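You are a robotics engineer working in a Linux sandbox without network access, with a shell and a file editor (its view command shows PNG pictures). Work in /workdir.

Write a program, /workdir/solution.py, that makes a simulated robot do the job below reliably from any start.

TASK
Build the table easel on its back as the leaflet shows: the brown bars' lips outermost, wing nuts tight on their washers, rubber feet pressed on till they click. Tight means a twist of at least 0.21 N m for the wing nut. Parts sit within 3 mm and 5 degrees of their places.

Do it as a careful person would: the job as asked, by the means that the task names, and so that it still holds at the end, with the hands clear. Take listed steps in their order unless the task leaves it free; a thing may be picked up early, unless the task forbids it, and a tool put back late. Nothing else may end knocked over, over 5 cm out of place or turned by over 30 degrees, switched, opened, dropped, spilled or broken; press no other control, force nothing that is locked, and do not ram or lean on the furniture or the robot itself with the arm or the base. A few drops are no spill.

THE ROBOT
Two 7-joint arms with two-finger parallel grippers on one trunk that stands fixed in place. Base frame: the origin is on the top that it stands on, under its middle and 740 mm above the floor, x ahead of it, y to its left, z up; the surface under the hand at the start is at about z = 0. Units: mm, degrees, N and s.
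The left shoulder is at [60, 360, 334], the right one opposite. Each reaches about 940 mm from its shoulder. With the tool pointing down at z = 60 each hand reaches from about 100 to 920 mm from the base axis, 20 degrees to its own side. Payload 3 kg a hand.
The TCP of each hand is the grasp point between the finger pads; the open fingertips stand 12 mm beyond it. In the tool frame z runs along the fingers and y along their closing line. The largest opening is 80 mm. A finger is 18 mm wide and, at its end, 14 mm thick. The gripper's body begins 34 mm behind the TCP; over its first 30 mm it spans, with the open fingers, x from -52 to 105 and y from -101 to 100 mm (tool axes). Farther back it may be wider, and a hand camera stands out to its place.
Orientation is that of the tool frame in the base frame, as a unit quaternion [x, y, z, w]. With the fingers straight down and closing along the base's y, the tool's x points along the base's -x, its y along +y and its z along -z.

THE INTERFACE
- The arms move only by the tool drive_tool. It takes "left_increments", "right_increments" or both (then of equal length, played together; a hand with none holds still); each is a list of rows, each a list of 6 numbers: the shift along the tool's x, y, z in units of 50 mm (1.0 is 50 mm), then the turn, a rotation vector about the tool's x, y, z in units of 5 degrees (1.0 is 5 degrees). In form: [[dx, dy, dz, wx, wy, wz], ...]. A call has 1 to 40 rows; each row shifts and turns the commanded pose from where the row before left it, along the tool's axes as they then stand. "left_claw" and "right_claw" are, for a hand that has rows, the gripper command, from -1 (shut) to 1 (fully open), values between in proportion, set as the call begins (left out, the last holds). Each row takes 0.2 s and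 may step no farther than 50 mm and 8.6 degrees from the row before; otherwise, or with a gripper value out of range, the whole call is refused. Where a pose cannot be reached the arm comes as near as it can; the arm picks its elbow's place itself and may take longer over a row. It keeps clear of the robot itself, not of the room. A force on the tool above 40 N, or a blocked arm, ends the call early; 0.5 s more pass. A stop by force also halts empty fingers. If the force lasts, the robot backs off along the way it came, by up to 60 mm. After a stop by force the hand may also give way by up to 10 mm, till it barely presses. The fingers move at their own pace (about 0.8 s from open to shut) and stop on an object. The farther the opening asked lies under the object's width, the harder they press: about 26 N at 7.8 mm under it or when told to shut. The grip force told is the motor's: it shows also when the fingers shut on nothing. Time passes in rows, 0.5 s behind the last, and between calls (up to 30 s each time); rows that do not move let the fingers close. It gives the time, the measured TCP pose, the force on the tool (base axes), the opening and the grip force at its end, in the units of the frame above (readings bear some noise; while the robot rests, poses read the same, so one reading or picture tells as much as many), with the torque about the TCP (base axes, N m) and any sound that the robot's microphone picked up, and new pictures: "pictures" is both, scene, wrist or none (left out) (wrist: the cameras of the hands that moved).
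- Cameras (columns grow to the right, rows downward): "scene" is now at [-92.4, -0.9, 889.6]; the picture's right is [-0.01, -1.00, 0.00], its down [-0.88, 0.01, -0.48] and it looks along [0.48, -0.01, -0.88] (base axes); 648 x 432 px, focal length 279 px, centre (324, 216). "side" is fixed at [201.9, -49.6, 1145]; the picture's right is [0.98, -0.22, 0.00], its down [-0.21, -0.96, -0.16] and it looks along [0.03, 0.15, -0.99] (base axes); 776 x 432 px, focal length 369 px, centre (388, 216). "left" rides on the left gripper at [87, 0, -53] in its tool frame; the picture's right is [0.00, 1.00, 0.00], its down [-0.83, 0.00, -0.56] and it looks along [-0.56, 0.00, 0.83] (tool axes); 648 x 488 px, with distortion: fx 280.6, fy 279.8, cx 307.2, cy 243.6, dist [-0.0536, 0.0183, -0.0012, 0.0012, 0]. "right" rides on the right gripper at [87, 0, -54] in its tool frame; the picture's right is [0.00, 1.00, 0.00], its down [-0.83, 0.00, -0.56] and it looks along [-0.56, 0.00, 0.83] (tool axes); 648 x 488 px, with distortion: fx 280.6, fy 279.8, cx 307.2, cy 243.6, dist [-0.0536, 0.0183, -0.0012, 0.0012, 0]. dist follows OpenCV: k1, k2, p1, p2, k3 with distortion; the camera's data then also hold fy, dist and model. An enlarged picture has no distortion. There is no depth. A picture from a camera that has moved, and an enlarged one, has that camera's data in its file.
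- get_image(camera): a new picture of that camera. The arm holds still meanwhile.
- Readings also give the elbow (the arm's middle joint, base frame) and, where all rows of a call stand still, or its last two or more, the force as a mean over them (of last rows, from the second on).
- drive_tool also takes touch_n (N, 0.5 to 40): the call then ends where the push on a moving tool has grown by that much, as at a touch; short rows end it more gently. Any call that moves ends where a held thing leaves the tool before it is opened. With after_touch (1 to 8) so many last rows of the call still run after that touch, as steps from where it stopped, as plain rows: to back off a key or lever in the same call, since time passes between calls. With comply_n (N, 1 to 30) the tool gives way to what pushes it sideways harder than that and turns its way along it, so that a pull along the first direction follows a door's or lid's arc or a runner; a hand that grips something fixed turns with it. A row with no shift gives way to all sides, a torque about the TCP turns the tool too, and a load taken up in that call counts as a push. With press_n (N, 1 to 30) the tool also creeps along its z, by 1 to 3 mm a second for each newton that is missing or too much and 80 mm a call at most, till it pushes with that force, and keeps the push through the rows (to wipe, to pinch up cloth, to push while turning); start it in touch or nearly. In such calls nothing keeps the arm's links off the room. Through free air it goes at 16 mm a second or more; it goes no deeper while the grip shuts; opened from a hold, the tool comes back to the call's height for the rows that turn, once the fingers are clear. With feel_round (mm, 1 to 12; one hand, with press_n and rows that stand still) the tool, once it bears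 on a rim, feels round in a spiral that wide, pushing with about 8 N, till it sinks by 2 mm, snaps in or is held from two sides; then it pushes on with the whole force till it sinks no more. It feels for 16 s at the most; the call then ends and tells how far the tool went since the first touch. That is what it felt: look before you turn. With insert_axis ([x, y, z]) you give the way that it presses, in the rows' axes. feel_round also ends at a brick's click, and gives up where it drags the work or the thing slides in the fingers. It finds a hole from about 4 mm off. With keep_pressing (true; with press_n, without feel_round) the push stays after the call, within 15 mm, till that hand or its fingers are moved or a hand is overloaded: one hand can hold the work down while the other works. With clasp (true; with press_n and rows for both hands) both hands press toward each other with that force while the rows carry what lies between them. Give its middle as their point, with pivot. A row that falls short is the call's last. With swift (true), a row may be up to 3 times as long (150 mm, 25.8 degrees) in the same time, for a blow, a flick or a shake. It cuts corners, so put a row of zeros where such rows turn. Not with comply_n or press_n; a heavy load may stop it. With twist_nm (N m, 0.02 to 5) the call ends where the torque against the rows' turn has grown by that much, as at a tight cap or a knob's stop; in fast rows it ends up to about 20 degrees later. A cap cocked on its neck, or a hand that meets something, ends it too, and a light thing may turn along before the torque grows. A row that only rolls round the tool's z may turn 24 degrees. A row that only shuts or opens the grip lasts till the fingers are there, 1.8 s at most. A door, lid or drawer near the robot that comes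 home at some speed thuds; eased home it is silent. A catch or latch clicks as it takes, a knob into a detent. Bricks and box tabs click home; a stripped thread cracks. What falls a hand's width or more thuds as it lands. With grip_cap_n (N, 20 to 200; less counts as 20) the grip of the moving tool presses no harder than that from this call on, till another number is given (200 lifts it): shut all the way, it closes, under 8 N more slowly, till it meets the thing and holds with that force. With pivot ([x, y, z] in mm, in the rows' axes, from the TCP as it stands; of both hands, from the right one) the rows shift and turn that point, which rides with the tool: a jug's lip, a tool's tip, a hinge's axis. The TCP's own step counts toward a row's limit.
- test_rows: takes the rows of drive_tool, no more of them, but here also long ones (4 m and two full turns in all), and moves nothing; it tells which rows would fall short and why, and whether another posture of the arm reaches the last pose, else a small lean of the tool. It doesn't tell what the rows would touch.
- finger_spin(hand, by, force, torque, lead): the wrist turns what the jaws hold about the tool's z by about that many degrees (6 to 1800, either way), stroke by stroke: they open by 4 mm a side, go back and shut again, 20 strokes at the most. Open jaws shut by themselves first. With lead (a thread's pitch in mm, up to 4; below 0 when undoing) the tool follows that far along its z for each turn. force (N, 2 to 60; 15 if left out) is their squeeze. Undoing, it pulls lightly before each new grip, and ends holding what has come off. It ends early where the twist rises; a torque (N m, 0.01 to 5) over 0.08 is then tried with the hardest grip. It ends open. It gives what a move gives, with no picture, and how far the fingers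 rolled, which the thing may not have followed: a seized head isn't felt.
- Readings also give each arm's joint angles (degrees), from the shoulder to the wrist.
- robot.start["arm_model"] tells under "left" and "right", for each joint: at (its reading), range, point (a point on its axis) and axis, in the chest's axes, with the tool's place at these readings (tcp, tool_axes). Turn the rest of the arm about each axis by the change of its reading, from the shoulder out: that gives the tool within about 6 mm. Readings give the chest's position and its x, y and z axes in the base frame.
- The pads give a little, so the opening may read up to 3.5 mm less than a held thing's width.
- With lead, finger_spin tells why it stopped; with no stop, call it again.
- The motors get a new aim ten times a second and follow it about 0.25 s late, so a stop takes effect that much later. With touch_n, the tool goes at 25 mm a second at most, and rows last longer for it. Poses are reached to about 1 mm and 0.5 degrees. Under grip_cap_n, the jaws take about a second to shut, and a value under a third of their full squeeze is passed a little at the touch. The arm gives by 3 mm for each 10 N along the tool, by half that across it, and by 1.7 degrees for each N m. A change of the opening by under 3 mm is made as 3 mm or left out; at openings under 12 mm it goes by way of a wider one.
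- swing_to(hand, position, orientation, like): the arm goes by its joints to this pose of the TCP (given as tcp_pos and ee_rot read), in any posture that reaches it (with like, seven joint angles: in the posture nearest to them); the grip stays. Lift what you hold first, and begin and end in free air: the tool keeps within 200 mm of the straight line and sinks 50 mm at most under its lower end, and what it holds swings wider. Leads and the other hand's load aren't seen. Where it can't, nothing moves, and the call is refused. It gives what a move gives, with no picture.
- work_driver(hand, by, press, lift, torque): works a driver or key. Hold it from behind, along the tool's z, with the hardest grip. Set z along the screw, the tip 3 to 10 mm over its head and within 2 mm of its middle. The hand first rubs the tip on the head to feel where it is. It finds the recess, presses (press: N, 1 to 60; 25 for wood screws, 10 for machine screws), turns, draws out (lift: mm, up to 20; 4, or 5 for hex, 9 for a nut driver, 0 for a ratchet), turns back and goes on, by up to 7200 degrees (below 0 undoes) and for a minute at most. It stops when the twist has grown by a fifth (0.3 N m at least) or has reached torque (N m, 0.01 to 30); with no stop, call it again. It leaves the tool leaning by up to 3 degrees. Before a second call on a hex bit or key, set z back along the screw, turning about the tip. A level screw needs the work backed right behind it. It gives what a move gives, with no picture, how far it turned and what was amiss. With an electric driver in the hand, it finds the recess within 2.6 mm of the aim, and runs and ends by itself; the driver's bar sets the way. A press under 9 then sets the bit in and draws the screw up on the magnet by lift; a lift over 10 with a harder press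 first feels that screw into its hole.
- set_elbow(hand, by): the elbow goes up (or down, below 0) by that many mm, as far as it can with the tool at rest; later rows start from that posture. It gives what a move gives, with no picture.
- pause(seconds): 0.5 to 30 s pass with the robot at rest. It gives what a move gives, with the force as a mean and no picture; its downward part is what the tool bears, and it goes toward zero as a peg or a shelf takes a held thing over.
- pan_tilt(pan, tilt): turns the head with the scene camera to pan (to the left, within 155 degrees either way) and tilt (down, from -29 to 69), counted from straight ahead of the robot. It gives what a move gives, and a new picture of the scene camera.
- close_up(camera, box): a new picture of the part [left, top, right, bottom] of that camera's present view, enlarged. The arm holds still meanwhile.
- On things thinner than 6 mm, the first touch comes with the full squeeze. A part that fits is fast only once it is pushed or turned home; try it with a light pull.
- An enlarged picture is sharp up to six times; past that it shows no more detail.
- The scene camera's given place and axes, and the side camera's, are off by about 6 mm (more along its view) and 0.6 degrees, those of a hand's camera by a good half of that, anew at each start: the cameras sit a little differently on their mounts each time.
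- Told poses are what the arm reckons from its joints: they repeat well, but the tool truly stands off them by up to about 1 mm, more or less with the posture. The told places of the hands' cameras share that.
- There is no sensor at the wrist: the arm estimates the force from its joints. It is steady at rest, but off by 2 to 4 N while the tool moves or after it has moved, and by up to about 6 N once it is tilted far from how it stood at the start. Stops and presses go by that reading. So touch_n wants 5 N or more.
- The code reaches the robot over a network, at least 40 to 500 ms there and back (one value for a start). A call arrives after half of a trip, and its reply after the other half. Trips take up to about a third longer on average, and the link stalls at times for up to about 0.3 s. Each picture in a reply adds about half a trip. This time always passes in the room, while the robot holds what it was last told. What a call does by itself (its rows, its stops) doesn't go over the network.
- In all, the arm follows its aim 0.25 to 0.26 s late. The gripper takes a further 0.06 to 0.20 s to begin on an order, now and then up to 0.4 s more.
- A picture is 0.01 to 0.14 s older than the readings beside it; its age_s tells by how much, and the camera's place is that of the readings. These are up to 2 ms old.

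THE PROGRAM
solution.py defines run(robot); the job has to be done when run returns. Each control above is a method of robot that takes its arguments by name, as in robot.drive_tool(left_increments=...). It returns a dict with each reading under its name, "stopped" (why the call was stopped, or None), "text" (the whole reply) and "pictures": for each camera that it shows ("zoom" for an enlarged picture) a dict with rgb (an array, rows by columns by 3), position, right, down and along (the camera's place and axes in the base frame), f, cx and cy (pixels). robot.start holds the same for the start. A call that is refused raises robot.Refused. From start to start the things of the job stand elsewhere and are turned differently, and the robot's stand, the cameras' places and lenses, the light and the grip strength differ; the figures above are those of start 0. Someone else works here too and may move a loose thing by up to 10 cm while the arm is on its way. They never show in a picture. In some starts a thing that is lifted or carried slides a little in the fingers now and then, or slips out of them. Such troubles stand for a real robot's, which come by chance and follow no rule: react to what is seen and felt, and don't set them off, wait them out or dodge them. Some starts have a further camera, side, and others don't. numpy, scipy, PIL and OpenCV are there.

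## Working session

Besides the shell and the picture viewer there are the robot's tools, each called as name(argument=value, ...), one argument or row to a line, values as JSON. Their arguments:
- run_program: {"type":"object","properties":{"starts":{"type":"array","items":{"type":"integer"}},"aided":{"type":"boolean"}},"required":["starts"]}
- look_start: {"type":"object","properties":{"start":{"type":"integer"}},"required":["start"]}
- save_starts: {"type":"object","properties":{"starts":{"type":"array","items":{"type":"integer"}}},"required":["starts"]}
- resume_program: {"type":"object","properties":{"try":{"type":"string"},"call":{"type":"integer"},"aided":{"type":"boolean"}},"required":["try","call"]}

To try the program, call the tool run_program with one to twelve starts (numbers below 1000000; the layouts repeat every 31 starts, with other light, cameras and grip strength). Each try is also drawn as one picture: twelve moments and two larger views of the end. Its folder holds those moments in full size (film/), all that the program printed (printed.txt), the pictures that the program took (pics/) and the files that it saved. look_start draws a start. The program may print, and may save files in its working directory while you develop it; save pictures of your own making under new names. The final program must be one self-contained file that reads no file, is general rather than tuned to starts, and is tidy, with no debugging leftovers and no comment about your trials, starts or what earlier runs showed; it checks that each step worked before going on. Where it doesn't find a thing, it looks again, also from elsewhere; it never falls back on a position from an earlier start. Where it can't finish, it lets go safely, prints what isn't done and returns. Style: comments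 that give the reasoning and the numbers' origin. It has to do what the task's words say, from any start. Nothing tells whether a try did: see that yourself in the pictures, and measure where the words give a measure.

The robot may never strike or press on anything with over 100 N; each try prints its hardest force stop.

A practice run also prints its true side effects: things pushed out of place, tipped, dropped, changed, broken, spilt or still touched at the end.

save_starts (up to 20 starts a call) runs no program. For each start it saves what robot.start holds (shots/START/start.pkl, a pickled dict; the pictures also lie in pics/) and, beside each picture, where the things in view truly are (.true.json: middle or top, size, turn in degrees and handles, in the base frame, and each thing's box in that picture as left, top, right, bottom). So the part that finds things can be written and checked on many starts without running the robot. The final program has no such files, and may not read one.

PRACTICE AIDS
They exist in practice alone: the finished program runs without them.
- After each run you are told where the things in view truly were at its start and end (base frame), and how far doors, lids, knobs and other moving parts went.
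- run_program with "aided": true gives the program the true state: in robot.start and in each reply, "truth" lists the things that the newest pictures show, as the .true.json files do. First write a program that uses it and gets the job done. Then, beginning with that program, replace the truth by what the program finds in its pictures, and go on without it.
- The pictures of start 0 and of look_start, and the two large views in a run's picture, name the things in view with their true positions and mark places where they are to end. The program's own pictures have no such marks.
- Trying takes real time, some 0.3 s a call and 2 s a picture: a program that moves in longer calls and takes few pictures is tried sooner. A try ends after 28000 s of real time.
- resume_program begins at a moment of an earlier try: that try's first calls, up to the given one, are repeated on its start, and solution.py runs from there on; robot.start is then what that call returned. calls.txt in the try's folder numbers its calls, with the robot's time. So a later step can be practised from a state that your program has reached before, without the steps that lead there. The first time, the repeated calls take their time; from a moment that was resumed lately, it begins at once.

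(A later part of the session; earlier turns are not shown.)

run_program(
  starts=[279,281,282,288,290,295,297,299,300,301,303,305],
)

```text
start 279: the program ran to its end; ended at 1937 s after 1188 calls; force stops 0; side effects: none; picture: runs/040_start279/film.png
truly, at the start (base frame, mm): easel back frame middle [207.0, 145.0, 25.0], turned -34.0 degrees; easel leg middle [370.0, 345.0, 6.0], turned -11.0 degrees; easel leg middle [354.0, 415.0, 6.0], turned 3.0 degrees; easel mast middle [413.0, 478.0, 6.0], turned -170.0 degrees; canvas ledge middle [419.0, -198.0, 16.0], turned -93.0 degrees; top clamp bar middle [482.0, -211.0, 12.0], turned -108.0 degrees; wing nut middle [379.0, -18.0, 9.0], turned -94.0 degrees; wing nut middle [512.0, -343.0, 9.0], turned -103.0 degrees; wing nut middle [449.0, -319.0, 9.0], turned -179.0 degrees; wing nut middle [207.0, -369.0, 9.0], turned 138.0 degrees; rubber foot middle [102.0, -181.0, 10.0], turned 97.0 degrees; rubber foot middle [187.0, -60.0, 10.0], turned 169.0 degrees; easel leaflet middle [582.0, 74.0, 133.0], turned -91.0 degrees; fittings board middle [290.0, -220.0, 9.0], turned -90.0 degrees
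truly, at the end (base frame, mm): easel back frame middle [324.0, 280.0, 25.0], turned -90.0 degrees; easel leg middle [263.0, 304.0, 20.0], turned 102.0 degrees; easel leg middle [386.0, 305.0, 20.0], turned 167.0 degrees; easel mast middle [325.0, 243.0, 20.0], turned -90.0 degrees; canvas ledge middle [324.0, 367.0, 42.0], turned -180.0 degrees; top clamp bar middle [325.0, 193.0, 38.0], turned -179.0 degrees; wing nut middle [399.0, 368.0, 48.0], turned 90.0 degrees; wing nut middle [401.0, -104.0, 9.0], turned -153.0 degrees; wing nut middle [249.0, 367.0, 48.0], turned 95.0 degrees; rubber foot middle [102.0, -181.0, 10.0], turned 97.0 degrees; rubber foot middle [187.0, -60.0, 10.0], turned 169.0 degrees; black paint pan middle [304.0, 609.0, 6.0], turned -92.0 degrees; watercolour brush middle [386.0, 690.0, 15.0], turned 0.0 degrees; purple paint pan middle [244.0, 609.0, 6.0], turned -81.0 degrees; brush rest middle [385.0, 675.0, 9.0], turned -90.0 degrees; red paint pan middle [239.0, 669.0, 6.0], turned -64.0 degrees

start 281: the program ran to its end; ended at 2064 s after 1182 calls; force stops 0; side effects: none; picture: runs/040_start281/film.png
truly, at the start (base frame, mm): easel back frame middle [213.0, 148.0, 25.0], turned -170.0 degrees; easel leg middle [365.0, 317.0, 6.0], turned 2.0 degrees; easel leg middle [272.0, 377.0, 6.0], turned 11.0 degrees; easel mast middle [364.0, 467.0, 6.0], turned 0.0 degrees; canvas ledge middle [432.0, -295.0, 16.0], turned -90.0 degrees; top clamp bar middle [544.0, -264.0, 12.0], turned 4.0 degrees; easel washer middle [253.0, -229.0, 18.0], turned 89.0 degrees; easel washer middle [252.0, -281.0, 18.0], turned 89.0 degrees; easel washer middle [251.0, -333.0, 18.0], turned 89.0 degrees; easel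 washer middle [249.0, -385.0, 18.0], turned 89.0 degrees; wing nut middle [162.0, -268.0, 9.0], turned -121.0 degrees; wing nut middle [187.0, -91.0, 9.0], turned 148.0 degrees; wing nut middle [308.0, -102.0, 9.0], turned 178.0 degrees; wing nut middle [44.0, -86.0, 9.0], turned 137.0 degrees; rubber foot middle [290.0, -301.0, 19.0], turned -123.0 degrees; rubber foot middle [419.0, -15.0, 10.0], turned 127.0 degrees
truly, at the end (base frame, mm): easel back frame middle [225.0, 42.0, 25.0], turned 89.0 degrees; easel leg middle [164.0, 17.0, 20.0], turned -174.0 degrees; easel leg middle [286.0, 16.0, 20.0], turned -5.0 degrees; easel mast middle [225.0, 79.0, 20.0], turned 89.0 degrees; canvas ledge middle [223.0, -45.0, 42.0], turned -1.0 degrees; top clamp bar middle [227.0, 130.0, 38.0], turned -1.0 degrees; easel washer middle [149.0, -45.0, 39.0], turned 89.0 degrees; easel washer middle [299.0, -47.0, 39.0], turned -66.0 degrees; easel washer middle [190.0, 130.0, 39.0], turned 114.0 degrees; easel washer middle [260.0, 118.0, 39.0], turned -84.0 degrees; wing nut middle [263.0, 129.0, 48.0], turned -107.0 degrees; wing nut middle [299.0, -47.0, 48.0], turned -85.0 degrees; wing nut middle [149.0, -45.0, 48.0], turned -81.0 degrees; wing nut middle [189.0, 129.0, 48.0], turned -80.0 degrees; rubber foot middle [134.0, -108.0, 20.0], turned -13.0 degrees; rubber foot middle [312.0, -111.0, 20.0], turned 12.0 degrees

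start 282: the program ran to its end; ended at 1791 s after 1077 calls; force stops 0; side effects: none; picture: runs/040_start282/film.png
truly, at the start (base frame, mm): easel back frame middle [245.0, 217.0, 25.0], turned -9.0 degrees; easel leg middle [269.0, 361.0, 6.0], turned -1.0 degrees; easel leg middle [285.0, 471.0, 6.0], turned 1.0 degrees; easel mast middle [217.0, 564.0, 6.0], turned 20.0 degrees; canvas ledge middle [423.0, -255.0, 16.0], turned 102.0 degrees; top clamp bar middle [242.0, 28.0, 12.0], turned -169.0 degrees; easel washer middle [242.0, -92.0, 18.0], turned 90.0 degrees; easel washer middle [242.0, -144.0, 18.0], turned 90.0 degrees; easel washer middle [242.0, -196.0, 18.0], turned 90.0 degrees; easel washer middle [242.0, -248.0, 18.0], turned 90.0 degrees; wing nut middle [375.0, 10.0, 9.0], turned 64.0 degrees; wing nut middle [350.0, -337.0, 9.0], turned -30.0 degrees; wing nut middle [564.0, -165.0, 9.0], turned 53.0 degrees; wing nut middle [87.0, -133.0, 9.0], turned 70.0 degrees; rubber foot middle [336.0, -244.0, 19.0], turned -72.0 degrees; rubber foot middle [426.0, 86.0, 10.0], turned 146.0 degrees
truly, at the end (base frame, mm): easel back frame middle [400.0, 401.0, 25.0], turned 60.0 degrees; easel leg middle [335.0, 410.0, 20.0], turned 122.0 degrees; easel leg middle [441.0, 349.0, 20.0], turned -35.0 degrees; easel mast middle [418.0, 433.0, 20.0], turned 61.0 degrees; canvas ledge middle [357.0, 325.0, 42.0], turned -30.0 degrees; top clamp bar middle [444.0, 476.0, 38.0], turned -30.0 degrees; easel washer middle [292.0, 362.0, 39.0], turned 60.0 degrees; easel washer middle [422.0, 287.0, 39.0], turned -90.0 degrees; easel washer middle [412.0, 495.0, 39.0], turned 62.0 degrees; easel washer middle [476.0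, 458.0, 39.0], turned -119.0 degrees; wing nut middle [292.0, 362.0, 48.0], turned -110.0 degrees; wing nut middle [476.0, 459.0, 48.0], turned 74.0 degrees; wing nut middle [411.0, 495.0, 48.0], turned 83.0 degrees; wing nut middle [422.0, 288.0, 48.0], turned -104.0 degrees; rubber foot middle [249.0, 314.0, 20.0], turned -42.0 degrees; rubber foot middle [402.0, 226.0, 20.0], turned 162.0 degrees

start 288: the program ran to its end; ended at 1941 s after 1167 calls; force stops 0; side effects: none; picture: runs/040_start288/film.png
truly, at the start (base frame, mm): easel back frame middle [224.0, 160.0, 25.0], turned 33.0 degrees; easel leg middle [410.0, 412.0, 6.0], turned 5.0 degrees; easel leg middle [377.0, 472.0, 6.0], turned 6.0 degrees; easel mast middle [383.0, 563.0, 6.0], turned -12.0 degrees; canvas ledge middle [393.0, -177.0, 16.0], turned -89.0 degrees; top clamp bar middle [511.0, -240.0, 12.0], turned -69.0 degrees; easel washer middle [242.0, -135.0, 18.0], turned 87.0 degrees; easel washer middle [239.0, -187.0, 18.0], turned 87.0 degrees; easel washer middle [237.0, -239.0, 18.0], turned 87.0 degrees; easel washer middle [235.0, -291.0, 18.0], turned 87.0 degrees; wing nut middle [340.0, -146.0, 18.0], turned -111.0 degrees; wing nut middle [155.0, -81.0, 9.0], turned 55.0 degrees; wing nut middle [110.0, -149.0, 9.0], turned 123.0 degrees; wing nut middle [289.0, -47.0, 9.0], turned -73.0 degrees; rubber foot middle [449.0, -247.0, 10.0], turned 68.0 degrees; rubber foot middle [158.0, -168.0, 10.0], turned 177.0 degrees
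truly, at the end (base frame, mm): easel back frame middle [275.0, 80.0, 25.0], turned 90.0 degrees; easel leg middle [214.0, 55.0, 20.0], turned 146.0 degrees; easel leg middle [336.0, 56.0, 20.0], turned -171.0 degrees; easel mast middle [274.0, 117.0, 20.0], turned 90.0 degrees; canvas ledge middle [275.0, -8.0, 42.0], turned 0.0 degrees; top clamp bar middle [275.0, 167.0, 38.0], turned -1.0 degrees; easel washer middle [199.0, -8.0, 39.0], turned 91.0 degrees; easel washer middle [349.0, -7.0, 39.0], turned -111.0 degrees; easel washer middle [238.0, 167.0, 39.0], turned 84.0 degrees; easel washer middle [312.0, 167.0, 39.0], turned -122.0 degrees; wing nut middle [312.0, 167.0, 48.0], turned -73.0 degrees; wing nut middle [350.0, -8.0, 48.0], turned 112.0 degrees; wing nut middle [238.0, 167.0, 48.0], turned 112.0 degrees; wing nut middle [200.0, -8.0, 48.0], turned 99.0 degrees; rubber foot middle [365.0, -70.0, 20.0], turned -167.0 degrees; rubber foot middle [187.0, -71.0, 20.0], turned 168.0 degrees

start 290: the program ran to its end; ended at 1764 s after 1096 calls; force stops 0; side effects: none; picture: runs/040_start290/film.png
truly, at the start (base frame, mm): easel back frame middle [293.0, -427.0, 25.0], turned -20.0 degrees; easel leg middle [442.0, -206.0, 6.0], turned 5.0 degrees; easel leg middle [345.0, -153.0, 6.0], turned 5.0 degrees; easel mast middle [464.0, -33.0, 6.0], turned 152.0 degrees; canvas ledge middle [416.0, -793.0, 16.0], turned -97.0 degrees; top clamp bar middle [549.0, -790.0, 12.0], turned -115.0 degrees; easel washer middle [228.0, -709.0, 18.0], turned 92.0 degrees; easel washer middle [230.0, -761.0, 18.0], turned 92.0 degrees; easel washer middle [232.0, -813.0, 18.0], turned 92.0 degrees; easel washer middle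 [235.0, -865.0, 18.0], turned 92.0 degrees; wing nut middle [372.0, -619.0, 9.0], turned 84.0 degrees; wing nut middle [81.0, -574.0, 9.0], turned 123.0 degrees; wing nut middle [327.0, -903.0, 5.0], turned 174.0 degrees; wing nut middle [185.0, -973.0, 9.0], turned 156.0 degrees; rubber foot middle [132.0, -662.0, 10.0], turned -69.0 degrees; rubber foot middle [162.0, -813.0, 10.0], turned -4.0 degrees
truly, at the end (base frame, mm): easel back frame middle [301.0, -80.0, 25.0], turned -180.0 degrees; easel leg middle [325.0, -18.0, 20.0], turned 93.0 degrees; easel leg middle [326.0, -141.0, 20.0], turned 116.0 degrees; easel mast middle [264.0, -80.0, 20.0], turned -179.0 degrees; canvas ledge middle [389.0, -80.0, 42.0], turned 90.0 degrees; top clamp bar middle [212.0, -79.0, 38.0], turned 90.0 degrees; easel washer middle [389.0, -154.0, 39.0], turned 180.0 degrees; easel washer middle [387.0, -5.0, 39.0], turned -175.0 degrees; easel washer middle [213.0, -116.0, 39.0], turned -1.0 degrees; easel washer middle [213.0, -42.0, 39.0], turned -3.0 degrees; wing nut middle [388.0, -154.0, 48.0], turned -59.0 degrees; wing nut middle [388.0, -4.0, 48.0], turned -161.0 degrees; wing nut middle [213.0, -43.0, 48.0], turned -166.0 degrees; wing nut middle [213.0, -117.0, 48.0], turned -24.0 degrees; rubber foot middle [452.0, -168.0, 20.0], turned -102.0 degrees; rubber foot middle [452.0, 9.0, 20.0], turned -78.0 degrees

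start 295: the program ran to its end; ended at 2219 s after 1179 calls; force stops 1, the hardest at 40 N; side effects: none; picture: runs/040_start295/film.png
truly, at the start (base frame, mm): easel back frame middle [337.0, 221.0, 25.0], turned 174.0 degrees; easel leg middle [367.0, 351.0, 6.0], turned 1.0 degrees; easel leg middle [359.0, 408.0, 6.0], turned -6.0 degrees; easel mast middle [395.0, 496.0, 6.0], turned -9.0 degrees; canvas ledge middle [243.0, 7.0, 16.0], turned -149.0 degrees; top clamp bar middle [597.0, -186.0, 12.0], turned -28.0 degrees; easel washer middle [242.0, -142.0, 18.0], turned 90.0 degrees; easel washer middle [242.0, -194.0, 18.0], turned 90.0 degrees; easel washer middle [242.0, -246.0, 18.0], turned 90.0 degrees; easel washer middle [242.0, -298.0, 18.0], turned 90.0 degrees; wing nut middle [408.0, -289.0, 9.0], turned -5.0 degrees; wing nut middle [378.0, -202.0, 5.0], turned -66.0 degrees; wing nut middle [366.0, 10.0, 9.0], turned -100.0 degrees; wing nut middle [172.0, -189.0, 9.0], turned -108.0 degrees; rubber foot middle [423.0, -327.0, 10.0], turned -176.0 degrees; rubber foot middle [492.0, -173.0, 10.0], turned -171.0 degrees
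truly, at the end (base frame, mm): easel back frame middle [199.0, 80.0, 25.0], turned 120.0 degrees; easel leg middle [158.0, 28.0, 20.0], turned -153.0 degrees; easel leg middle [265.0, 89.0, 20.0], turned -169.0 degrees; easel mast middle [180.0, 112.0, 20.0], turned 120.0 degrees; canvas ledge middle [242.0, 5.0, 42.0], turned 30.0 degrees; top clamp bar middle [156.0, 157.0, 38.0], turned 30.0 degrees; wing nut middle [124.0, 138.0, 48.0], turned 123.0 degrees; wing nut middle [188.0, 174.0, 48.0], turned 127.0 degrees; wing nut middle [177.0, -33.0, 48.0], turned -58.0 degrees; wing nut middle [308.0, 41.0, 48.0], turned 146.0 degrees; rubber foot middle [351.0, -7.0, 20.0], turned 42.0 degrees; rubber foot middle [198.0, -95.0, 20.0], turned 18.0 degrees; black paint pan middle [303.0, 609.0, 6.0], turned -92.0 degrees; watercolour brush middle [386.0, 690.0, 15.0], turned 0.0 degrees; light switch rocker middle [736.0, -586.0, 403.0], turned to 7.0 degrees (shut -7.0, open 7.0); blue paint pan middle [306.0, 676.0, 6.0], turned -90.0 degrees
truly, parts that move: light switch rocker turns from -7 (shut) to 7 (open) degrees: 7 at the start, 7 to 7 on the way, 7 at the end

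start 297: the program ran to its end; ended at 2066 s after 1194 calls; force stops 0; side effects: none; picture: runs/040_start297/film.png
truly, at the start (base frame, mm): easel back frame middle [269.0, -374.0, 25.0], turned -175.0 degrees; easel leg middle [305.0, -176.0, 6.0], turned 6.0 degrees; easel leg middle [422.0, -118.0, 6.0], turned -2.0 degrees; easel mast middle [297.0, -28.0, 6.0], turned 171.0 degrees; canvas ledge middle [410.0, -871.0, 16.0], turned 104.0 degrees; top clamp bar middle [503.0, -748.0, 12.0], turned -58.0 degrees; easel washer middle [238.0, -666.0, 18.0], turned 83.0 degrees; easel washer middle [231.0, -718.0, 18.0], turned 83.0 degrees; easel washer middle [225.0, -770.0, 18.0], turned 83.0 degrees; easel washer middle [218.0, -821.0, 18.0], turned 83.0 degrees; wing nut middle [107.0, -643.0, 9.0], turned 132.0 degrees; wing nut middle [249.0, -913.0, 9.0], turned -92.0 degrees; wing nut middle [330.0, -671.0, 18.0], turned -70.0 degrees; wing nut middle [79.0, -781.0, 9.0], turned 1.0 degrees; rubber foot middle [107.0, -531.0, 10.0], turned 65.0 degrees; rubber foot middle [51.0, -722.0, 10.0], turned -107.0 degrees
truly, at the end (base frame, mm): easel back frame middle [296.0, -81.0, 25.0], turned 180.0 degrees; easel leg middle [322.0, -20.0, 20.0], turned 90.0 degrees; easel leg middle [321.0, -142.0, 20.0], turned -100.0 degrees; easel mast middle [259.0, -81.0, 20.0], turned -180.0 degrees; canvas ledge middle [384.0, -81.0, 42.0], turned 90.0 degrees; top clamp bar middle [209.0, -81.0, 38.0], turned 90.0 degrees; easel washer middle [384.0, -156.0, 39.0], turned 1.0 degrees; easel washer middle [384.0, -6.0, 39.0], turned 180.0 degrees; easel washer middle [208.0, -118.0, 39.0], turned 180.0 degrees; easel washer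 middle [209.0, -44.0, 39.0], turned 180.0 degrees; wing nut middle [384.0, -6.0, 48.0], turned 7.0 degrees; wing nut middle [209.0, -44.0, 48.0], turned -172.0 degrees; wing nut middle [383.0, -156.0, 48.0], turned 4.0 degrees; wing nut middle [209.0, -118.0, 48.0], turned 10.0 degrees; rubber foot middle [447.0, -169.0, 20.0], turned -102.0 degrees; rubber foot middle [448.0, 8.0, 20.0], turned 102.0 degrees

start 299: the program ran to its end; ended at 1553 s after 952 calls; force stops 0; side effects: none; picture: runs/040_start299/film.png
truly, at the start (base frame, mm): easel back frame middle [257.0, 140.0, 25.0], turned -61.0 degrees; easel leg middle [318.0, 309.0, 6.0], turned 7.0 degrees; easel leg middle [353.0, 365.0, 6.0], turned 7.0 degrees; easel mast middle [426.0, 447.0, 6.0], turned 6.0 degrees; canvas ledge middle [579.0, -302.0, 16.0], turned 101.0 degrees; top clamp bar middle [425.0, -271.0, 12.0], turned 137.0 degrees; easel washer middle [242.0, -192.0, 18.0], turned 90.0 degrees; easel washer middle [242.0, -244.0, 18.0], turned 90.0 degrees; easel washer middle [242.0, -296.0, 18.0], turned 90.0 degrees; easel washer middle [242.0, -348.0, 18.0], turned 90.0 degrees; wing nut middle [314.0, -480.0, 9.0], turned 29.0 degrees; wing nut middle [423.0, -183.0, 9.0], turned 62.0 degrees; wing nut middle [154.0, -231.0, 9.0], turned -67.0 degrees; wing nut middle [242.0, -443.0, 9.0], turned -3.0 degrees; rubber foot middle [360.0, -58.0, 10.0], turned 43.0 degrees; rubber foot middle [425.0, -28.0, 10.0], turned 164.0 degrees
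truly, at the end (base frame, mm): easel back frame middle [450.0, -359.0, 25.0], turned 90.0 degrees; easel leg middle [389.0, -384.0, 20.0], turned 165.0 degrees; easel leg middle [511.0, -384.0, 20.0], turned -172.0 degrees; easel mast middle [450.0, -322.0, 20.0], turned 90.0 degrees; canvas ledge middle [450.0, -446.0, 42.0], turned 0.0 degrees; top clamp bar middle [450.0, -272.0, 38.0], turned 1.0 degrees; easel washer middle [375.0, -447.0, 39.0], turned 89.0 degrees; easel washer middle [524.0, -447.0, 39.0], turned -90.0 degrees; easel washer middle [413.0, -272.0, 39.0], turned -66.0 degrees; easel washer middle [487.0, -272.0, 39.0], turned 68.0 degrees; wing nut middle [413.0, -272.0, 48.0], turned 109.0 degrees; wing nut middle [375.0, -447.0, 48.0], turned -81.0 degrees; wing nut middle [487.0, -272.0, 48.0], turned -88.0 degrees; wing nut middle [525.0, -447.0, 48.0], turned -84.0 degrees; rubber foot middle [361.0, -510.0, 20.0], turned -12.0 degrees; rubber foot middle [539.0, -510.0, 20.0], turned 12.0 degrees

start 300: the program ran to its end; ended at 2394 s after 1226 calls; force stops 0; side effects: none; picture: runs/040_start300/film.png
truly, at the start (base frame, mm): easel back frame middle [265.0, -162.0, 25.0], turned -5.0 degrees; easel leg middle [338.0, 17.0, 6.0], turned 0.0 degrees; easel leg middle [344.0, 82.0, 6.0], turned -1.0 degrees; easel mast middle [360.0, 157.0, 6.0], turned -170.0 degrees; canvas ledge middle [73.0, -518.0, 16.0], turned 108.0 degrees; top clamp bar middle [426.0, -736.0, 12.0], turned -9.0 degrees; easel washer middle [264.0, -500.0, 18.0], turned 93.0 degrees; easel washer middle [267.0, -552.0, 18.0], turned 93.0 degrees; easel washer middle [270.0, -604.0, 18.0], turned 93.0 degrees; easel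 washer middle [272.0, -656.0, 18.0], turned 93.0 degrees; wing nut middle [405.0, -211.0, 9.0], turned -2.0 degrees; wing nut middle [518.0, -516.0, 9.0], turned -125.0 degrees; wing nut middle [366.0, -380.0, 9.0], turned 142.0 degrees; wing nut middle [246.0, -291.0, 9.0], turned 24.0 degrees; rubber foot middle [360.0, -295.0, 10.0], turned 18.0 degrees; rubber foot middle [382.0, -656.0, 19.0], turned -146.0 degrees
truly, at the end (base frame, mm): easel back frame middle [250.0, -2.0, 25.0], turned -179.0 degrees; easel leg middle [275.0, -62.0, 20.0], turned -97.0 degrees; easel leg middle [273.0, 60.0, 20.0], turned -91.0 degrees; easel mast middle [212.0, -3.0, 20.0], turned -179.0 degrees; canvas ledge middle [338.0, -1.0, 42.0], turned 90.0 degrees; top clamp bar middle [163.0, -3.0, 38.0], turned 91.0 degrees; easel washer middle [338.0, -76.0, 39.0], turned 0.0 degrees; easel washer middle [337.0, 74.0, 39.0], turned -28.0 degrees; easel washer middle [163.0, -40.0, 39.0], turned -1.0 degrees; easel washer middle [162.0, 35.0, 39.0], turned 2.0 degrees; wing nut middle [338.0, -76.0, 48.0], turned -180.0 degrees; wing nut middle [162.0, 34.0, 48.0], turned 150.0 degrees; wing nut middle [163.0, -40.0, 48.0], turned -174.0 degrees; wing nut middle [337.0, 74.0, 48.0], turned -179.0 degrees; rubber foot middle [402.0, -88.0, 20.0], turned 78.0 degrees; rubber foot middle [399.0, 89.0, 20.0], turned 103.0 degrees

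start 301: the program ran to its end; ended at 2316 s after 1298 calls; force stops 1, the hardest at 40 N; side effects: none; picture: runs/040_start301/film.png
truly, at the start (base frame, mm): easel back frame middle [312.0, -41.0, 25.0], turned -38.0 degrees; easel leg middle [354.0, 210.0, 6.0], turned 3.0 degrees; easel leg middle [258.0, 259.0, 6.0], turned 8.0 degrees; easel mast middle [210.0, 145.0, 6.0], turned 169.0 degrees; canvas ledge middle [428.0, -401.0, 16.0], turned 80.0 degrees; top clamp bar middle [600.0, -379.0, 12.0], turned 8.0 degrees; easel washer middle [238.0, -297.0, 18.0], turned 91.0 degrees; easel washer middle [239.0, -349.0, 18.0], turned 91.0 degrees; easel washer middle [240.0, -401.0, 18.0], turned 91.0 degrees; easel washer middle [240.0, -453.0, 18.0], turned 91.0 degrees; wing nut middle [136.0, -518.0, 9.0], turned 146.0 degrees; wing nut middle [331.0, -440.0, 18.0], turned -40.0 degrees; wing nut middle [180.0, -225.0, 9.0], turned 28.0 degrees; wing nut middle [340.0, -229.0, 9.0], turned -4.0 degrees; rubber foot middle [393.0, -261.0, 10.0], turned -26.0 degrees; rubber foot middle [266.0, -220.0, 10.0], turned -73.0 degrees
truly, at the end (base frame, mm): easel back frame middle [276.0, 1.0, 25.0], turned 90.0 degrees; easel leg middle [214.0, -24.0, 20.0], turned -138.0 degrees; easel leg middle [337.0, -24.0, 20.0], turned -10.0 degrees; easel mast middle [275.0, 38.0, 20.0], turned 90.0 degrees; canvas ledge middle [275.0, -87.0, 42.0], turned 0.0 degrees; top clamp bar middle [277.0, 88.0, 38.0], turned 0.0 degrees; easel washer middle [200.0, -86.0, 39.0], turned -67.0 degrees; easel washer middle [350.0, -87.0, 39.0], turned -110.0 degrees; easel washer middle [240.0, 88.0, 39.0], turned -112.0 degrees; easel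 washer middle [314.0, 88.0, 39.0], turned -24.0 degrees; wing nut middle [239.0, 89.0, 48.0], turned -98.0 degrees; wing nut middle [313.0, 88.0, 48.0], turned -95.0 degrees; wing nut middle [350.0, -87.0, 48.0], turned 130.0 degrees; wing nut middle [200.0, -86.0, 48.0], turned 96.0 degrees; rubber foot middle [364.0, -151.0, 20.0], turned 12.0 degrees; rubber foot middle [186.0, -150.0, 20.0], turned -13.0 degrees

start 303: the program ran to its end; ended at 1823 s after 1183 calls; force stops 0; side effects: none; picture: runs/040_start303/film.png
truly, at the start (base frame, mm): easel back frame middle [338.0, 194.0, 25.0], turned -167.0 degrees; easel leg middle [285.0, 363.0, 6.0], turned 7.0 degrees; easel leg middle [328.0, 447.0, 6.0], turned 1.0 degrees; easel mast middle [254.0, 539.0, 6.0], turned 165.0 degrees; canvas ledge middle [214.0, 0.0, 16.0], turned -160.0 degrees; top clamp bar middle [507.0, -223.0, 12.0], turned -101.0 degrees; easel washer middle [242.0, -92.0, 18.0], turned 90.0 degrees; easel washer middle [242.0, -144.0, 18.0], turned 90.0 degrees; easel washer middle [242.0, -196.0, 18.0], turned 90.0 degrees; easel washer middle [242.0, -248.0, 18.0], turned 90.0 degrees; wing nut middle [412.0, -109.0, 9.0], turned 4.0 degrees; wing nut middle [340.0, -18.0, 9.0], turned 118.0 degrees; wing nut middle [278.0, -253.0, 18.0], turned 75.0 degrees; wing nut middle [177.0, -268.0, 9.0], turned 171.0 degrees; rubber foot middle [404.0, -267.0, 10.0], turned 11.0 degrees; rubber foot middle [147.0, -120.0, 10.0], turned 13.0 degrees
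truly, at the end (base frame, mm): easel back frame middle [300.0, 120.0, 25.0], turned 90.0 degrees; easel leg middle [239.0, 95.0, 20.0], turned -173.0 degrees; easel leg middle [361.0, 96.0, 20.0], turned -175.0 degrees; easel mast middle [299.0, 157.0, 20.0], turned 90.0 degrees; canvas ledge middle [299.0, 32.0, 42.0], turned 1.0 degrees; top clamp bar middle [300.0, 208.0, 38.0], turned -1.0 degrees; easel washer middle [224.0, 32.0, 39.0], turned 90.0 degrees; easel washer middle [375.0, 33.0, 39.0], turned -180.0 degrees; easel washer middle [263.0, 208.0, 39.0], turned 87.0 degrees; easel washer middle [337.0, 208.0, 39.0], turned 59.0 degrees; wing nut middle [375.0, 33.0, 48.0], turned -88.0 degrees; wing nut middle [225.0, 32.0, 48.0], turned 104.0 degrees; wing nut middle [263.0, 207.0, 48.0], turned 94.0 degrees; wing nut middle [337.0, 208.0, 48.0], turned -87.0 degrees; rubber foot middle [390.0, -30.0, 20.0], turned -167.0 degrees; rubber foot middle [212.0, -31.0, 20.0], turned -12.0 degrees

start 305: the program ran to its end; ended at 1856 s after 1055 calls; force stops 0; side effects: none; picture: runs/040_start305/film.png
truly, at the start (base frame, mm): easel back frame middle [213.0, -183.0, 25.0], turned 75.0 degrees; easel leg middle [416.0, -15.0, 6.0], turned 13.0 degrees; easel leg middle [303.0, 56.0, 6.0], turned 5.0 degrees; easel mast middle [482.0, 136.0, 6.0], turned 14.0 degrees; canvas ledge middle [397.0, -600.0, 16.0], turned 95.0 degrees; top clamp bar middle [488.0, -585.0, 12.0], turned -103.0 degrees; easel washer middle [231.0, -529.0, 18.0], turned 93.0 degrees; easel washer middle [233.0, -580.0, 18.0], turned 93.0 degrees; easel washer middle [236.0, -632.0, 18.0], turned 93.0 degrees; easel washer middle [238.0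, -684.0, 18.0], turned 93.0 degrees; wing nut middle [314.0, -340.0, 9.0], turned -61.0 degrees; wing nut middle [141.0, -543.0, 9.0], turned 155.0 degrees; wing nut middle [574.0, -625.0, 9.0], turned -31.0 degrees; wing nut middle [349.0, -585.0, 18.0], turned 84.0 degrees; rubber foot middle [82.0, -627.0, 10.0], turned -23.0 degrees; rubber foot middle [372.0, -379.0, 10.0], turned 150.0 degrees
truly, at the end (base frame, mm): easel back frame middle [250.0, -1.0, 25.0], turned -180.0 degrees; easel leg middle [276.0, -62.0, 20.0], turned -49.0 degrees; easel leg middle [275.0, 60.0, 20.0], turned 95.0 degrees; easel mast middle [213.0, -2.0, 20.0], turned -180.0 degrees; canvas ledge middle [338.0, -2.0, 42.0], turned 90.0 degrees; top clamp bar middle [163.0, -2.0, 38.0], turned 90.0 degrees; wing nut middle [338.0, -76.0, 48.0], turned 18.0 degrees; wing nut middle [163.0, -39.0, 48.0], turned 161.0 degrees; rubber foot middle [401.0, 87.0, 20.0], turned 102.0 degrees; rubber foot middle [402.0, -89.0, 20.0], turned 78.0 degrees; palette leaflet middle [528.0, 580.0, 133.0], turned -90.0 degrees; watercolour palette middle [295.0, 580.0, 15.0], turned -90.0 degrees; fittings board middle [281.0, -605.0, 9.0], turned -88.0 degrees
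```

```bash
cd /workdir; for s in 279 281 282 288 290 295 297 299 300 301 303 305; do echo "== $s"; grep -E "TROUBLE|RESULT|CRASH|END|Traceback" runs/040_start$s/log.txt | cut -c1-130; done
```

```text
== 279
91 144 TROUBLE a part slipped out of the fingers
166 233 TROUBLE a part slipped out of the fingers
221 313 TROUBLE the fingers did not close on the part as they should
562 847 TROUBLE the fingers did not close on the part as they should
601 884 TROUBLE the right arm found no way
769 1189 TROUBLE the nut 3 is off its stud
804 1249 TROUBLE the nut 3 has slid too far in the fingers
808 1257 TROUBLE something lay where a part was to be set down
813 1270 TROUBLE something lay where a part was to be set down
862 1348 TROUBLE a part slipped out of the fingers
883 1375 TROUBLE a part slipped out of the fingers
1021 1640 TROUBLE no nut could be reached
1043 1682 TROUBLE the nut had been moved
1043 1682 TROUBLE no nut could be reached
1072 1741 TROUBLE no nut could be reached
1080 1751 TROUBLE no nut could be reached
1093 1772 TROUBLE the nut had been moved
1116 1812 TROUBLE no nut could be reached
1124 1821 TROUBLE no nut could be reached
1132 1832 TROUBLE no nut could be reached
1162 1888 TROUBLE no nut could be reached
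1170 1902 TROUBLE no nut could be reached
1186 1931 TROUBLE the nut had been moved
1188 1937 RESULT 15 19 the nut had been moved
1188 1937 END cpu 209
== 281
230 334 TROUBLE the fingers did not close on the part as they should
391 600 TROUBLE the washer was not where it had been
438 674 TROUBLE the left arm found no way
835 1445 TROUBLE a part slipped out of the fingers
867 1495 TROUBLE a part slipped out of the fingers
893 1531 TROUBLE the nut was not where it had been
938 1603 TROUBLE the nut had been moved
1182 2064 RESULT 19 19 None
1182 2064 END cpu 168
== 282
203 266 TROUBLE the second leg would not go over its pins
267 356 TROUBLE the second leg has slid too far in the fingers
1077 1791 RESULT 19 19 None
1077 1791 END cpu 128
== 288
664 1134 TROUBLE the left arm found no way
791 1240 TROUBLE the left arm fell short or met something
1167 1941 RESULT 19 19 None
1167 1941 END cpu 148
== 290
556 841 TROUBLE the nut was not where it had been
593 891 TROUBLE the nut 2 has slid too far in the fingers
950 1554 TROUBLE the foot 1 has slid too far in the fingers
1096 1764 RESULT 19 19 None
1096 1764 END cpu 85
== 295
218 335 TROUBLE the fingers did not close on the part as they should
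332 537 TROUBLE the left arm fell short or met something
461 718 TROUBLE the left arm found no way
858 1578 TROUBLE something was in the fingers' way
1179 2219 RESULT 19 19 None
1179 2219 END cpu 236
== 297
479 699 TROUBLE the nut 1 is off its stud
966 1689 TROUBLE the foot 1 has slid too far in the fingers
990 1727 TROUBLE the foot 1 has slid too far in the fingers
1014 1764 TROUBLE the foot 1 has slid too far in the fingers
1194 2066 RESULT 19 19 None
1194 2066 END cpu 133
== 299
952 1553 RESULT 19 19 None
952 1553 END cpu 100
== 300
222 341 TROUBLE a part slipped out of the fingers
553 963 TROUBLE a part slipped out of the fingers
826 1589 TROUBLE the nut 4 is off its stud
976 1939 TROUBLE something was in the fingers' way
1116 2189 TROUBLE something was in the fingers' way
1166 2282 TROUBLE the foot 2 has slid too far in the fingers
1226 2394 RESULT 19 19 None
1226 2394 END cpu 156
== 301
370 518 TROUBLE the left arm found no way
375 525 TROUBLE the washer was not where it had been
422 588 TROUBLE the fingers did not close on the part as they should
515 752 TROUBLE the washer had been moved
782 1302 TROUBLE the nut was not where it had been
1102 1980 TROUBLE the foot 1 has slid too far in the fingers
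1132 2029 TROUBLE the foot 1 has slid too far in the fingers
1298 2316 RESULT 19 19 None
1298 2316 END cpu 140
== 303
336 404 TROUBLE the left arm fell short or met something
361 419 TROUBLE the left arm fell short or met something
904 1365 TROUBLE the fingers came down on a nut's wing
926 1404 TROUBLE the fingers came down on a nut's wing
947 1439 TROUBLE the fingers came down on a nut's wing
1183 1823 RESULT 19 19 None
1183 1823 END cpu 135
== 305
349 525 TROUBLE a part slipped out of the fingers
816 1425 TROUBLE the fingers came down on a nut's wing
989 1750 TROUBLE the foot 2 has slid too far in the fingers
1055 1856 RESULT 19 19 None
1055 1856 END cpu 83
```

```bash
cd /workdir && grep -nE "STEP|on stud|TROUBLE" runs/040_start281/log.txt | sed -n 1,70p | cut -c1-150
```

```text
26:58 73 STEP mast
44:113 155 STEP first leg
56:148 212 STEP second leg
68:185 263 STEP ledge
80:220 313 STEP top bar
84:230 334 TROUBLE the fingers did not close on the part as they should
89:239 344 STEP top bar
105:282 409 STEP washer 1
119:333 506 on stud washer 1 [-0.88  0.25  0.57  0.    0.    0.  ] 1.00
120:333 506 STEP washer 2
128:360 540 on stud washer 2 [-0.28 -0.14  0.75  0.    0.    0.  ] 1.00
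129:360 540 STEP washer 3
138:386 592 on stud washer 3 [-0.34  0.14  0.53  0.    0.    0.  ] 1.00
139:386 592 STEP washer 4
141:391 600 TROUBLE the washer was not where it had been
149:403 612 STEP washer 4
151:438 674 TROUBLE the left arm found no way
152:439 675 STEP washer 4
162:472 724 on stud washer 4 [-1.24 -0.54  0.04  0.    0.    0.  ] 0.92
163:472 724 STEP nut 1
177:522 802 on stud nut 1 [-0.17 -0.33  0.54  0.    0.    0.25] 0.86
178:522 802 STEP tightening nut 1
181:538 824 on stud nut 1 [-0.77 -1.08  0.61  0.    0.   -0.59] 0.89
198:585 955 on stud nut 1 [-0.68 -0.56  0.16  0.    0.   16.96] 0.79
199:587 958 STEP nut 2
207:618 998 on stud nut 2 [-0.71  0.08  0.71  0.    0.    0.02] 0.81
208:618 998 STEP tightening nut 2
211:668 1078 on stud nut 2 [ 0.08 -0.17  0.89  0.    0.    1.5 ] 0.94
227:712 1205 on stud nut 2 [-0.86  1.07  0.18  0.    0.   22.64] 0.85
228:714 1207 STEP nut 3
236:755 1265 on stud nut 3 [ 0.57 -0.13  0.13  0.    0.   -0.41] 0.81
237:755 1265 STEP tightening nut 3
240:768 1287 on stud nut 3 [0.52 1.76 0.57 0.   0.   1.19] 0.86
256:812 1410 on stud nut 3 [-1.27 -2.68  0.36  0.    0.   24.48] 0.81
257:814 1412 STEP nut 4
261:835 1445 TROUBLE a part slipped out of the fingers
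263:843 1458 on stud nut 4 None 0.58
269:851 1463 STEP nut 4
273:867 1495 TROUBLE a part slipped out of the fingers
275:881 1514 on stud nut 4 None 0.58
281:888 1519 STEP nut 4
283:893 1531 TROUBLE the nut was not where it had been
285:901 1542 on stud nut 4 None 0.58
291:908 1547 STEP nut 4
300:938 1603 TROUBLE the nut had been moved
301:938 1603 STEP nut 4
309:965 1648 on stud nut 4 [-0.62  0.25  0.39  0.    0.   -0.68] 0.79
310:965 1648 STEP tightening nut 4
313:978 1668 on stud nut 4 [-1.25 -1.11  0.65  0.    0.   -1.15] 0.88
330:1025 1797 on stud nut 4 [-0.86 -1.37  0.22  0.    0.   21.3 ] 0.84
331:1027 1800 STEP foot 1
352:1112 1933 STEP foot 2
```

View /workdir/runs/040_start281/film.png

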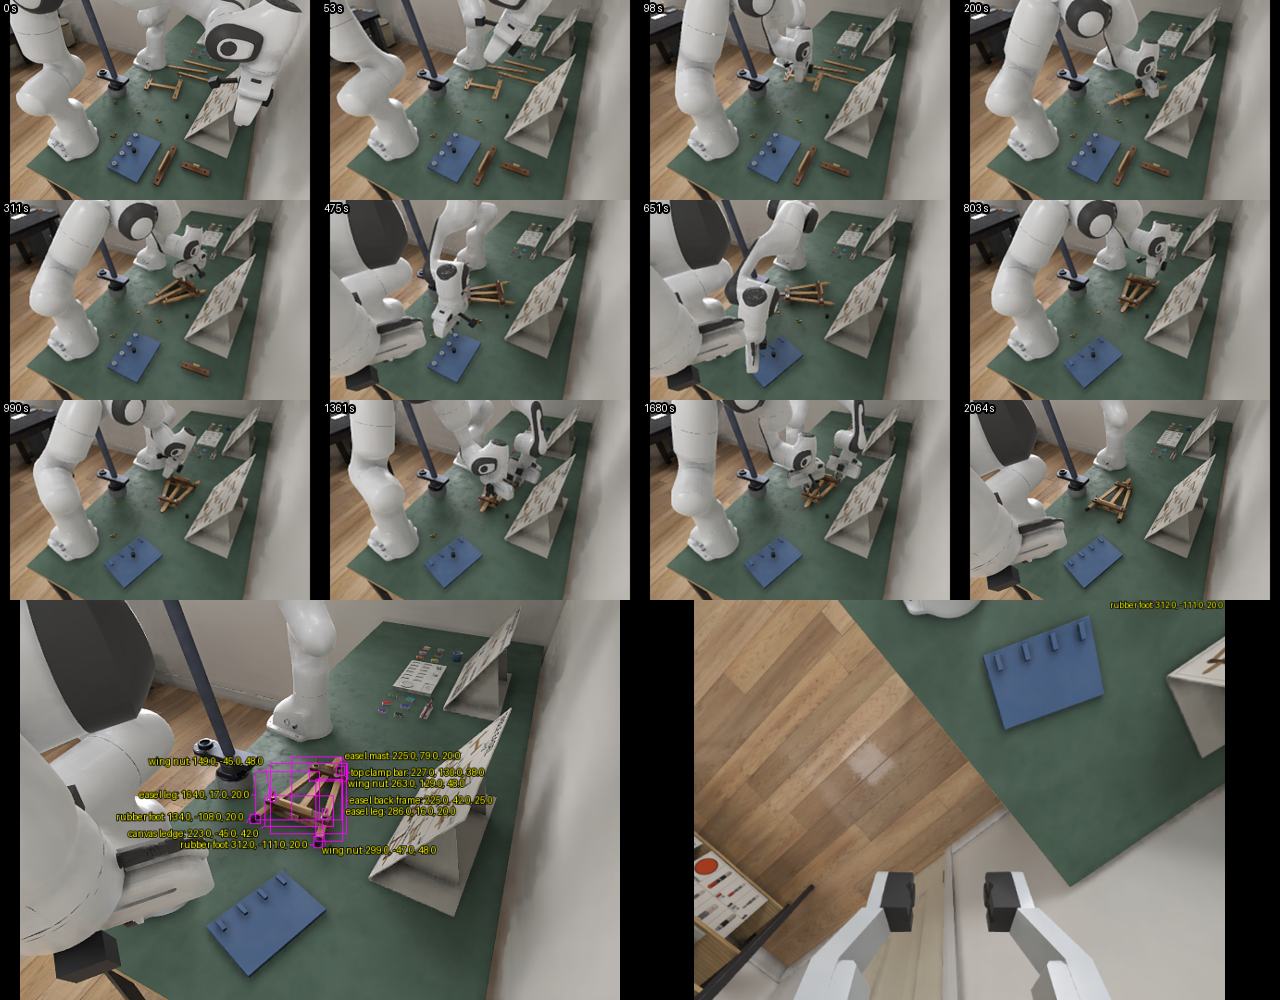

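```bash
cd /workdir && ./lg 040 281 330 475 170 | tail -45; ./lg 040 281 740 760 170;  ./lg 040 281 938 970 170; cat sh.py
```

```text
333 506 on stud washer 1 [-0.88 0.25 0.57 0 0 0] 1.00
333 506 STEP washer 2
333 506 fetch washer 2 left [251.96 -280.16 17.8] costs 1.5 0.3 1.8
338 513 seen ['washer'] [252 -280 18] 15 washer 0.87 0 [252.14 -281.32 17] 0
342 518 grip 17.0 13.5 20.5 [-0.24 -0.48 -0.41]
347 525 in hand washer [-2.4 0.05 0.03 -0.03 -5.72 -0] 0.89
351 529 stud [-0.07 -0.38] 0.92
354 534 depth 6.40 5.72 0 0
356 535 in hand washer [0.02 0 0.04 -0.35 -1.69 -0] 0.89
360 540 on stud washer 2 [-0.28 -0.14 0.75 0 0 0] 1.00
360 540 STEP washer 3
360 540 fetch washer 3 left [250.83 -332.43 17.8] costs 1.0 0.6 0.3
365 549 seen ['washer'] [251 -332 18] 15 washer 0.84 0 [250.25 -333.36 17] 0
369 554 grip 15.8 13.5 20.5 [0.35 -0.74 0.1]
374 562 in hand washer [0.58 0.02 0.09 -0.11 -1.03 0] 0.94
375 562 stud [-0.38 -0.03] 0.89
380 570 depth 1.20 8.09 0 0
381 587 felt [5.15 -1.86 8.8]
382 587 in hand washer [0.29 -0.02 0.05 -0.14 -1.06 0] 0.93
386 592 on stud washer 3 [-0.34 0.14 0.53 0 0 0] 1.00
386 592 STEP washer 4
386 592 fetch washer 4 left [249.19 -384.25 17.8] costs 1.5 3.1 0.6
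391 600 TROUBLE the washer was not where it had been
399 612 seen ['board'] [305 -328 10] 68 board 0.97 0 [304.72 -328.29 0] 0
400 612 seen ['nut'] [161 -266 10] 16 nut 0.93 0 [161.81 -267.99 0] 0
401 612 seen ['washer'] [231 -386 10] 13 washer 0.82 0 [231.28 -386.08 17] 0
402 612 seen ['foot'] [300 -315 10] 12 foot 0.96 0 [298.09 -318.29 9] 0
403 612 STEP washer 4
403 612 fetch washer 4 left [231.28 -386.08 17.8] costs 3.2 2.7 0.6
438 674 TROUBLE the left arm found no way
439 675 STEP washer 4
439 675 fetch washer 4 left [231.28 -386.08 17.8] costs 4.0 2.9 0.4
450 691 seen ['washer'] [231 -386 18] 15 washer 0.86 0 [230.53 -386.46 17] 0
454 696 grip 16.5 13.5 20.5 [0.27 -0.34 1.28]
459 703 in hand washer [0.78 0.34 0.19 -0.14 0.09 0] 0.60
460 703 stud [0.28 0.74] 0.81
465 711 depth 2.59 7.27 0 0
466 712 depth 2.69 7.27
467 720 felt [-1.69 -3.27 8.1]
468 720 in hand washer [1.6 0.51 0.4 -0.1 0.48 -0] 0.51
472 724 on stud washer 4 [-1.24 -0.54 0.04 0 0 0] 0.92
472 724 STEP nut 1
472 724 move frame right [300 120 0] -90.00 
740 1246 grip 11.8 8.5 15.5 [0.16 -0.24 0.25]
745 1252 in hand nut [0.61 -0.12 0.39 1.2 0.41 -0.31] 0.60
746 1252 stud [-1.2 -1.81] 0.84
749 1258 depth 4.39 4.39 0 0
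751 1260 in hand nut [0.58 -0.02 0.08 -0.05 0.21 -0.03] 0.69
755 1265 on stud nut 3 [0.57 -0.13 0.13 0 0 -0.41] 0.81
755 1265 STEP tightening nut 3
760 1271 locate frame 0.55 [-0.14 -1.79 -0]
938 1603 seen ['nut'] [250 10 9] 15 nut 0.85 0 [249.11 10.07 -0] 0
938 1603 TROUBLE the nut had been moved
938 1603 STEP nut 4
938 1603 fetch nut 4 left [249.11 10.07 8.85] costs 2.0 0.2 0.3
943 1613 seen ['nut'] [249 10 9] 15 nut 0.87 0 [248.93 10.04 -0] 0
947 1619 grip 11.8 8.5 15.5 [-0.03 -0.24 -0.05]
953 1633 in hand nut [-0.46 0.14 0.07 -0.84 -0.39 -0.72] 0.61
954 1633 stud [0.15 -0.54] 0.90
959 1642 depth 4.39 4.39 0 0
961 1643 in hand nut [-0.65 0.05 -0.12 0.07 0.25 -0.4] 0.67
965 1648 on stud nut 4 [-0.62 0.25 0.39 0 0 -0.68] 0.79
965 1648 STEP tightening nut 4
970 1654 locate frame 0.59 [-0.19 -1.32 0]
# python sh.py RUN START n1 n2 ... : tagged views with the fitted edges (red) ; -0 prefix shows the expected pose
from dbg import *
import sys
c=load(int(sys.argv[1]),int(sys.argv[2])); ims=[]
for a in sys.argv[3:]:
    if a.startswith('w='): continue
    n=int(a.strip('er')); D=[d for d in c['views'] if d['n']==n]; d=D[0]; v=view_of(d,c['folder']); items=[]
    for d in D:
        if 'kind' in d and 'r' not in a:
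            T=d['T0'] if 'e' in a or d['T1'] is None else d['T1']
            sh=SHAPES[d['kind']] if d['kind']!='frame' else [easel(k) for k in range(20) if len(easel(k).solids)==d['count']][0]
            items.append((sh,T))
    im=overlay(v,items); cv2.putText(im,'%s %s %.2f'%(a,d['name'],d.get('score',0)),(8,28),0,.9,(0,255,255),2); ims.append(im)
w=[int(a[2:]) for a in sys.argv if a.startswith('w=')]
grid(ims,min(len(ims),3 if len(ims)!=4 else 2),w=w[0] if w else 480)
```

```bash
cd /workdir && python sh.py 040 281 460r 472r 472 746r 954r 965r w=480
```

```text
(no output)
```

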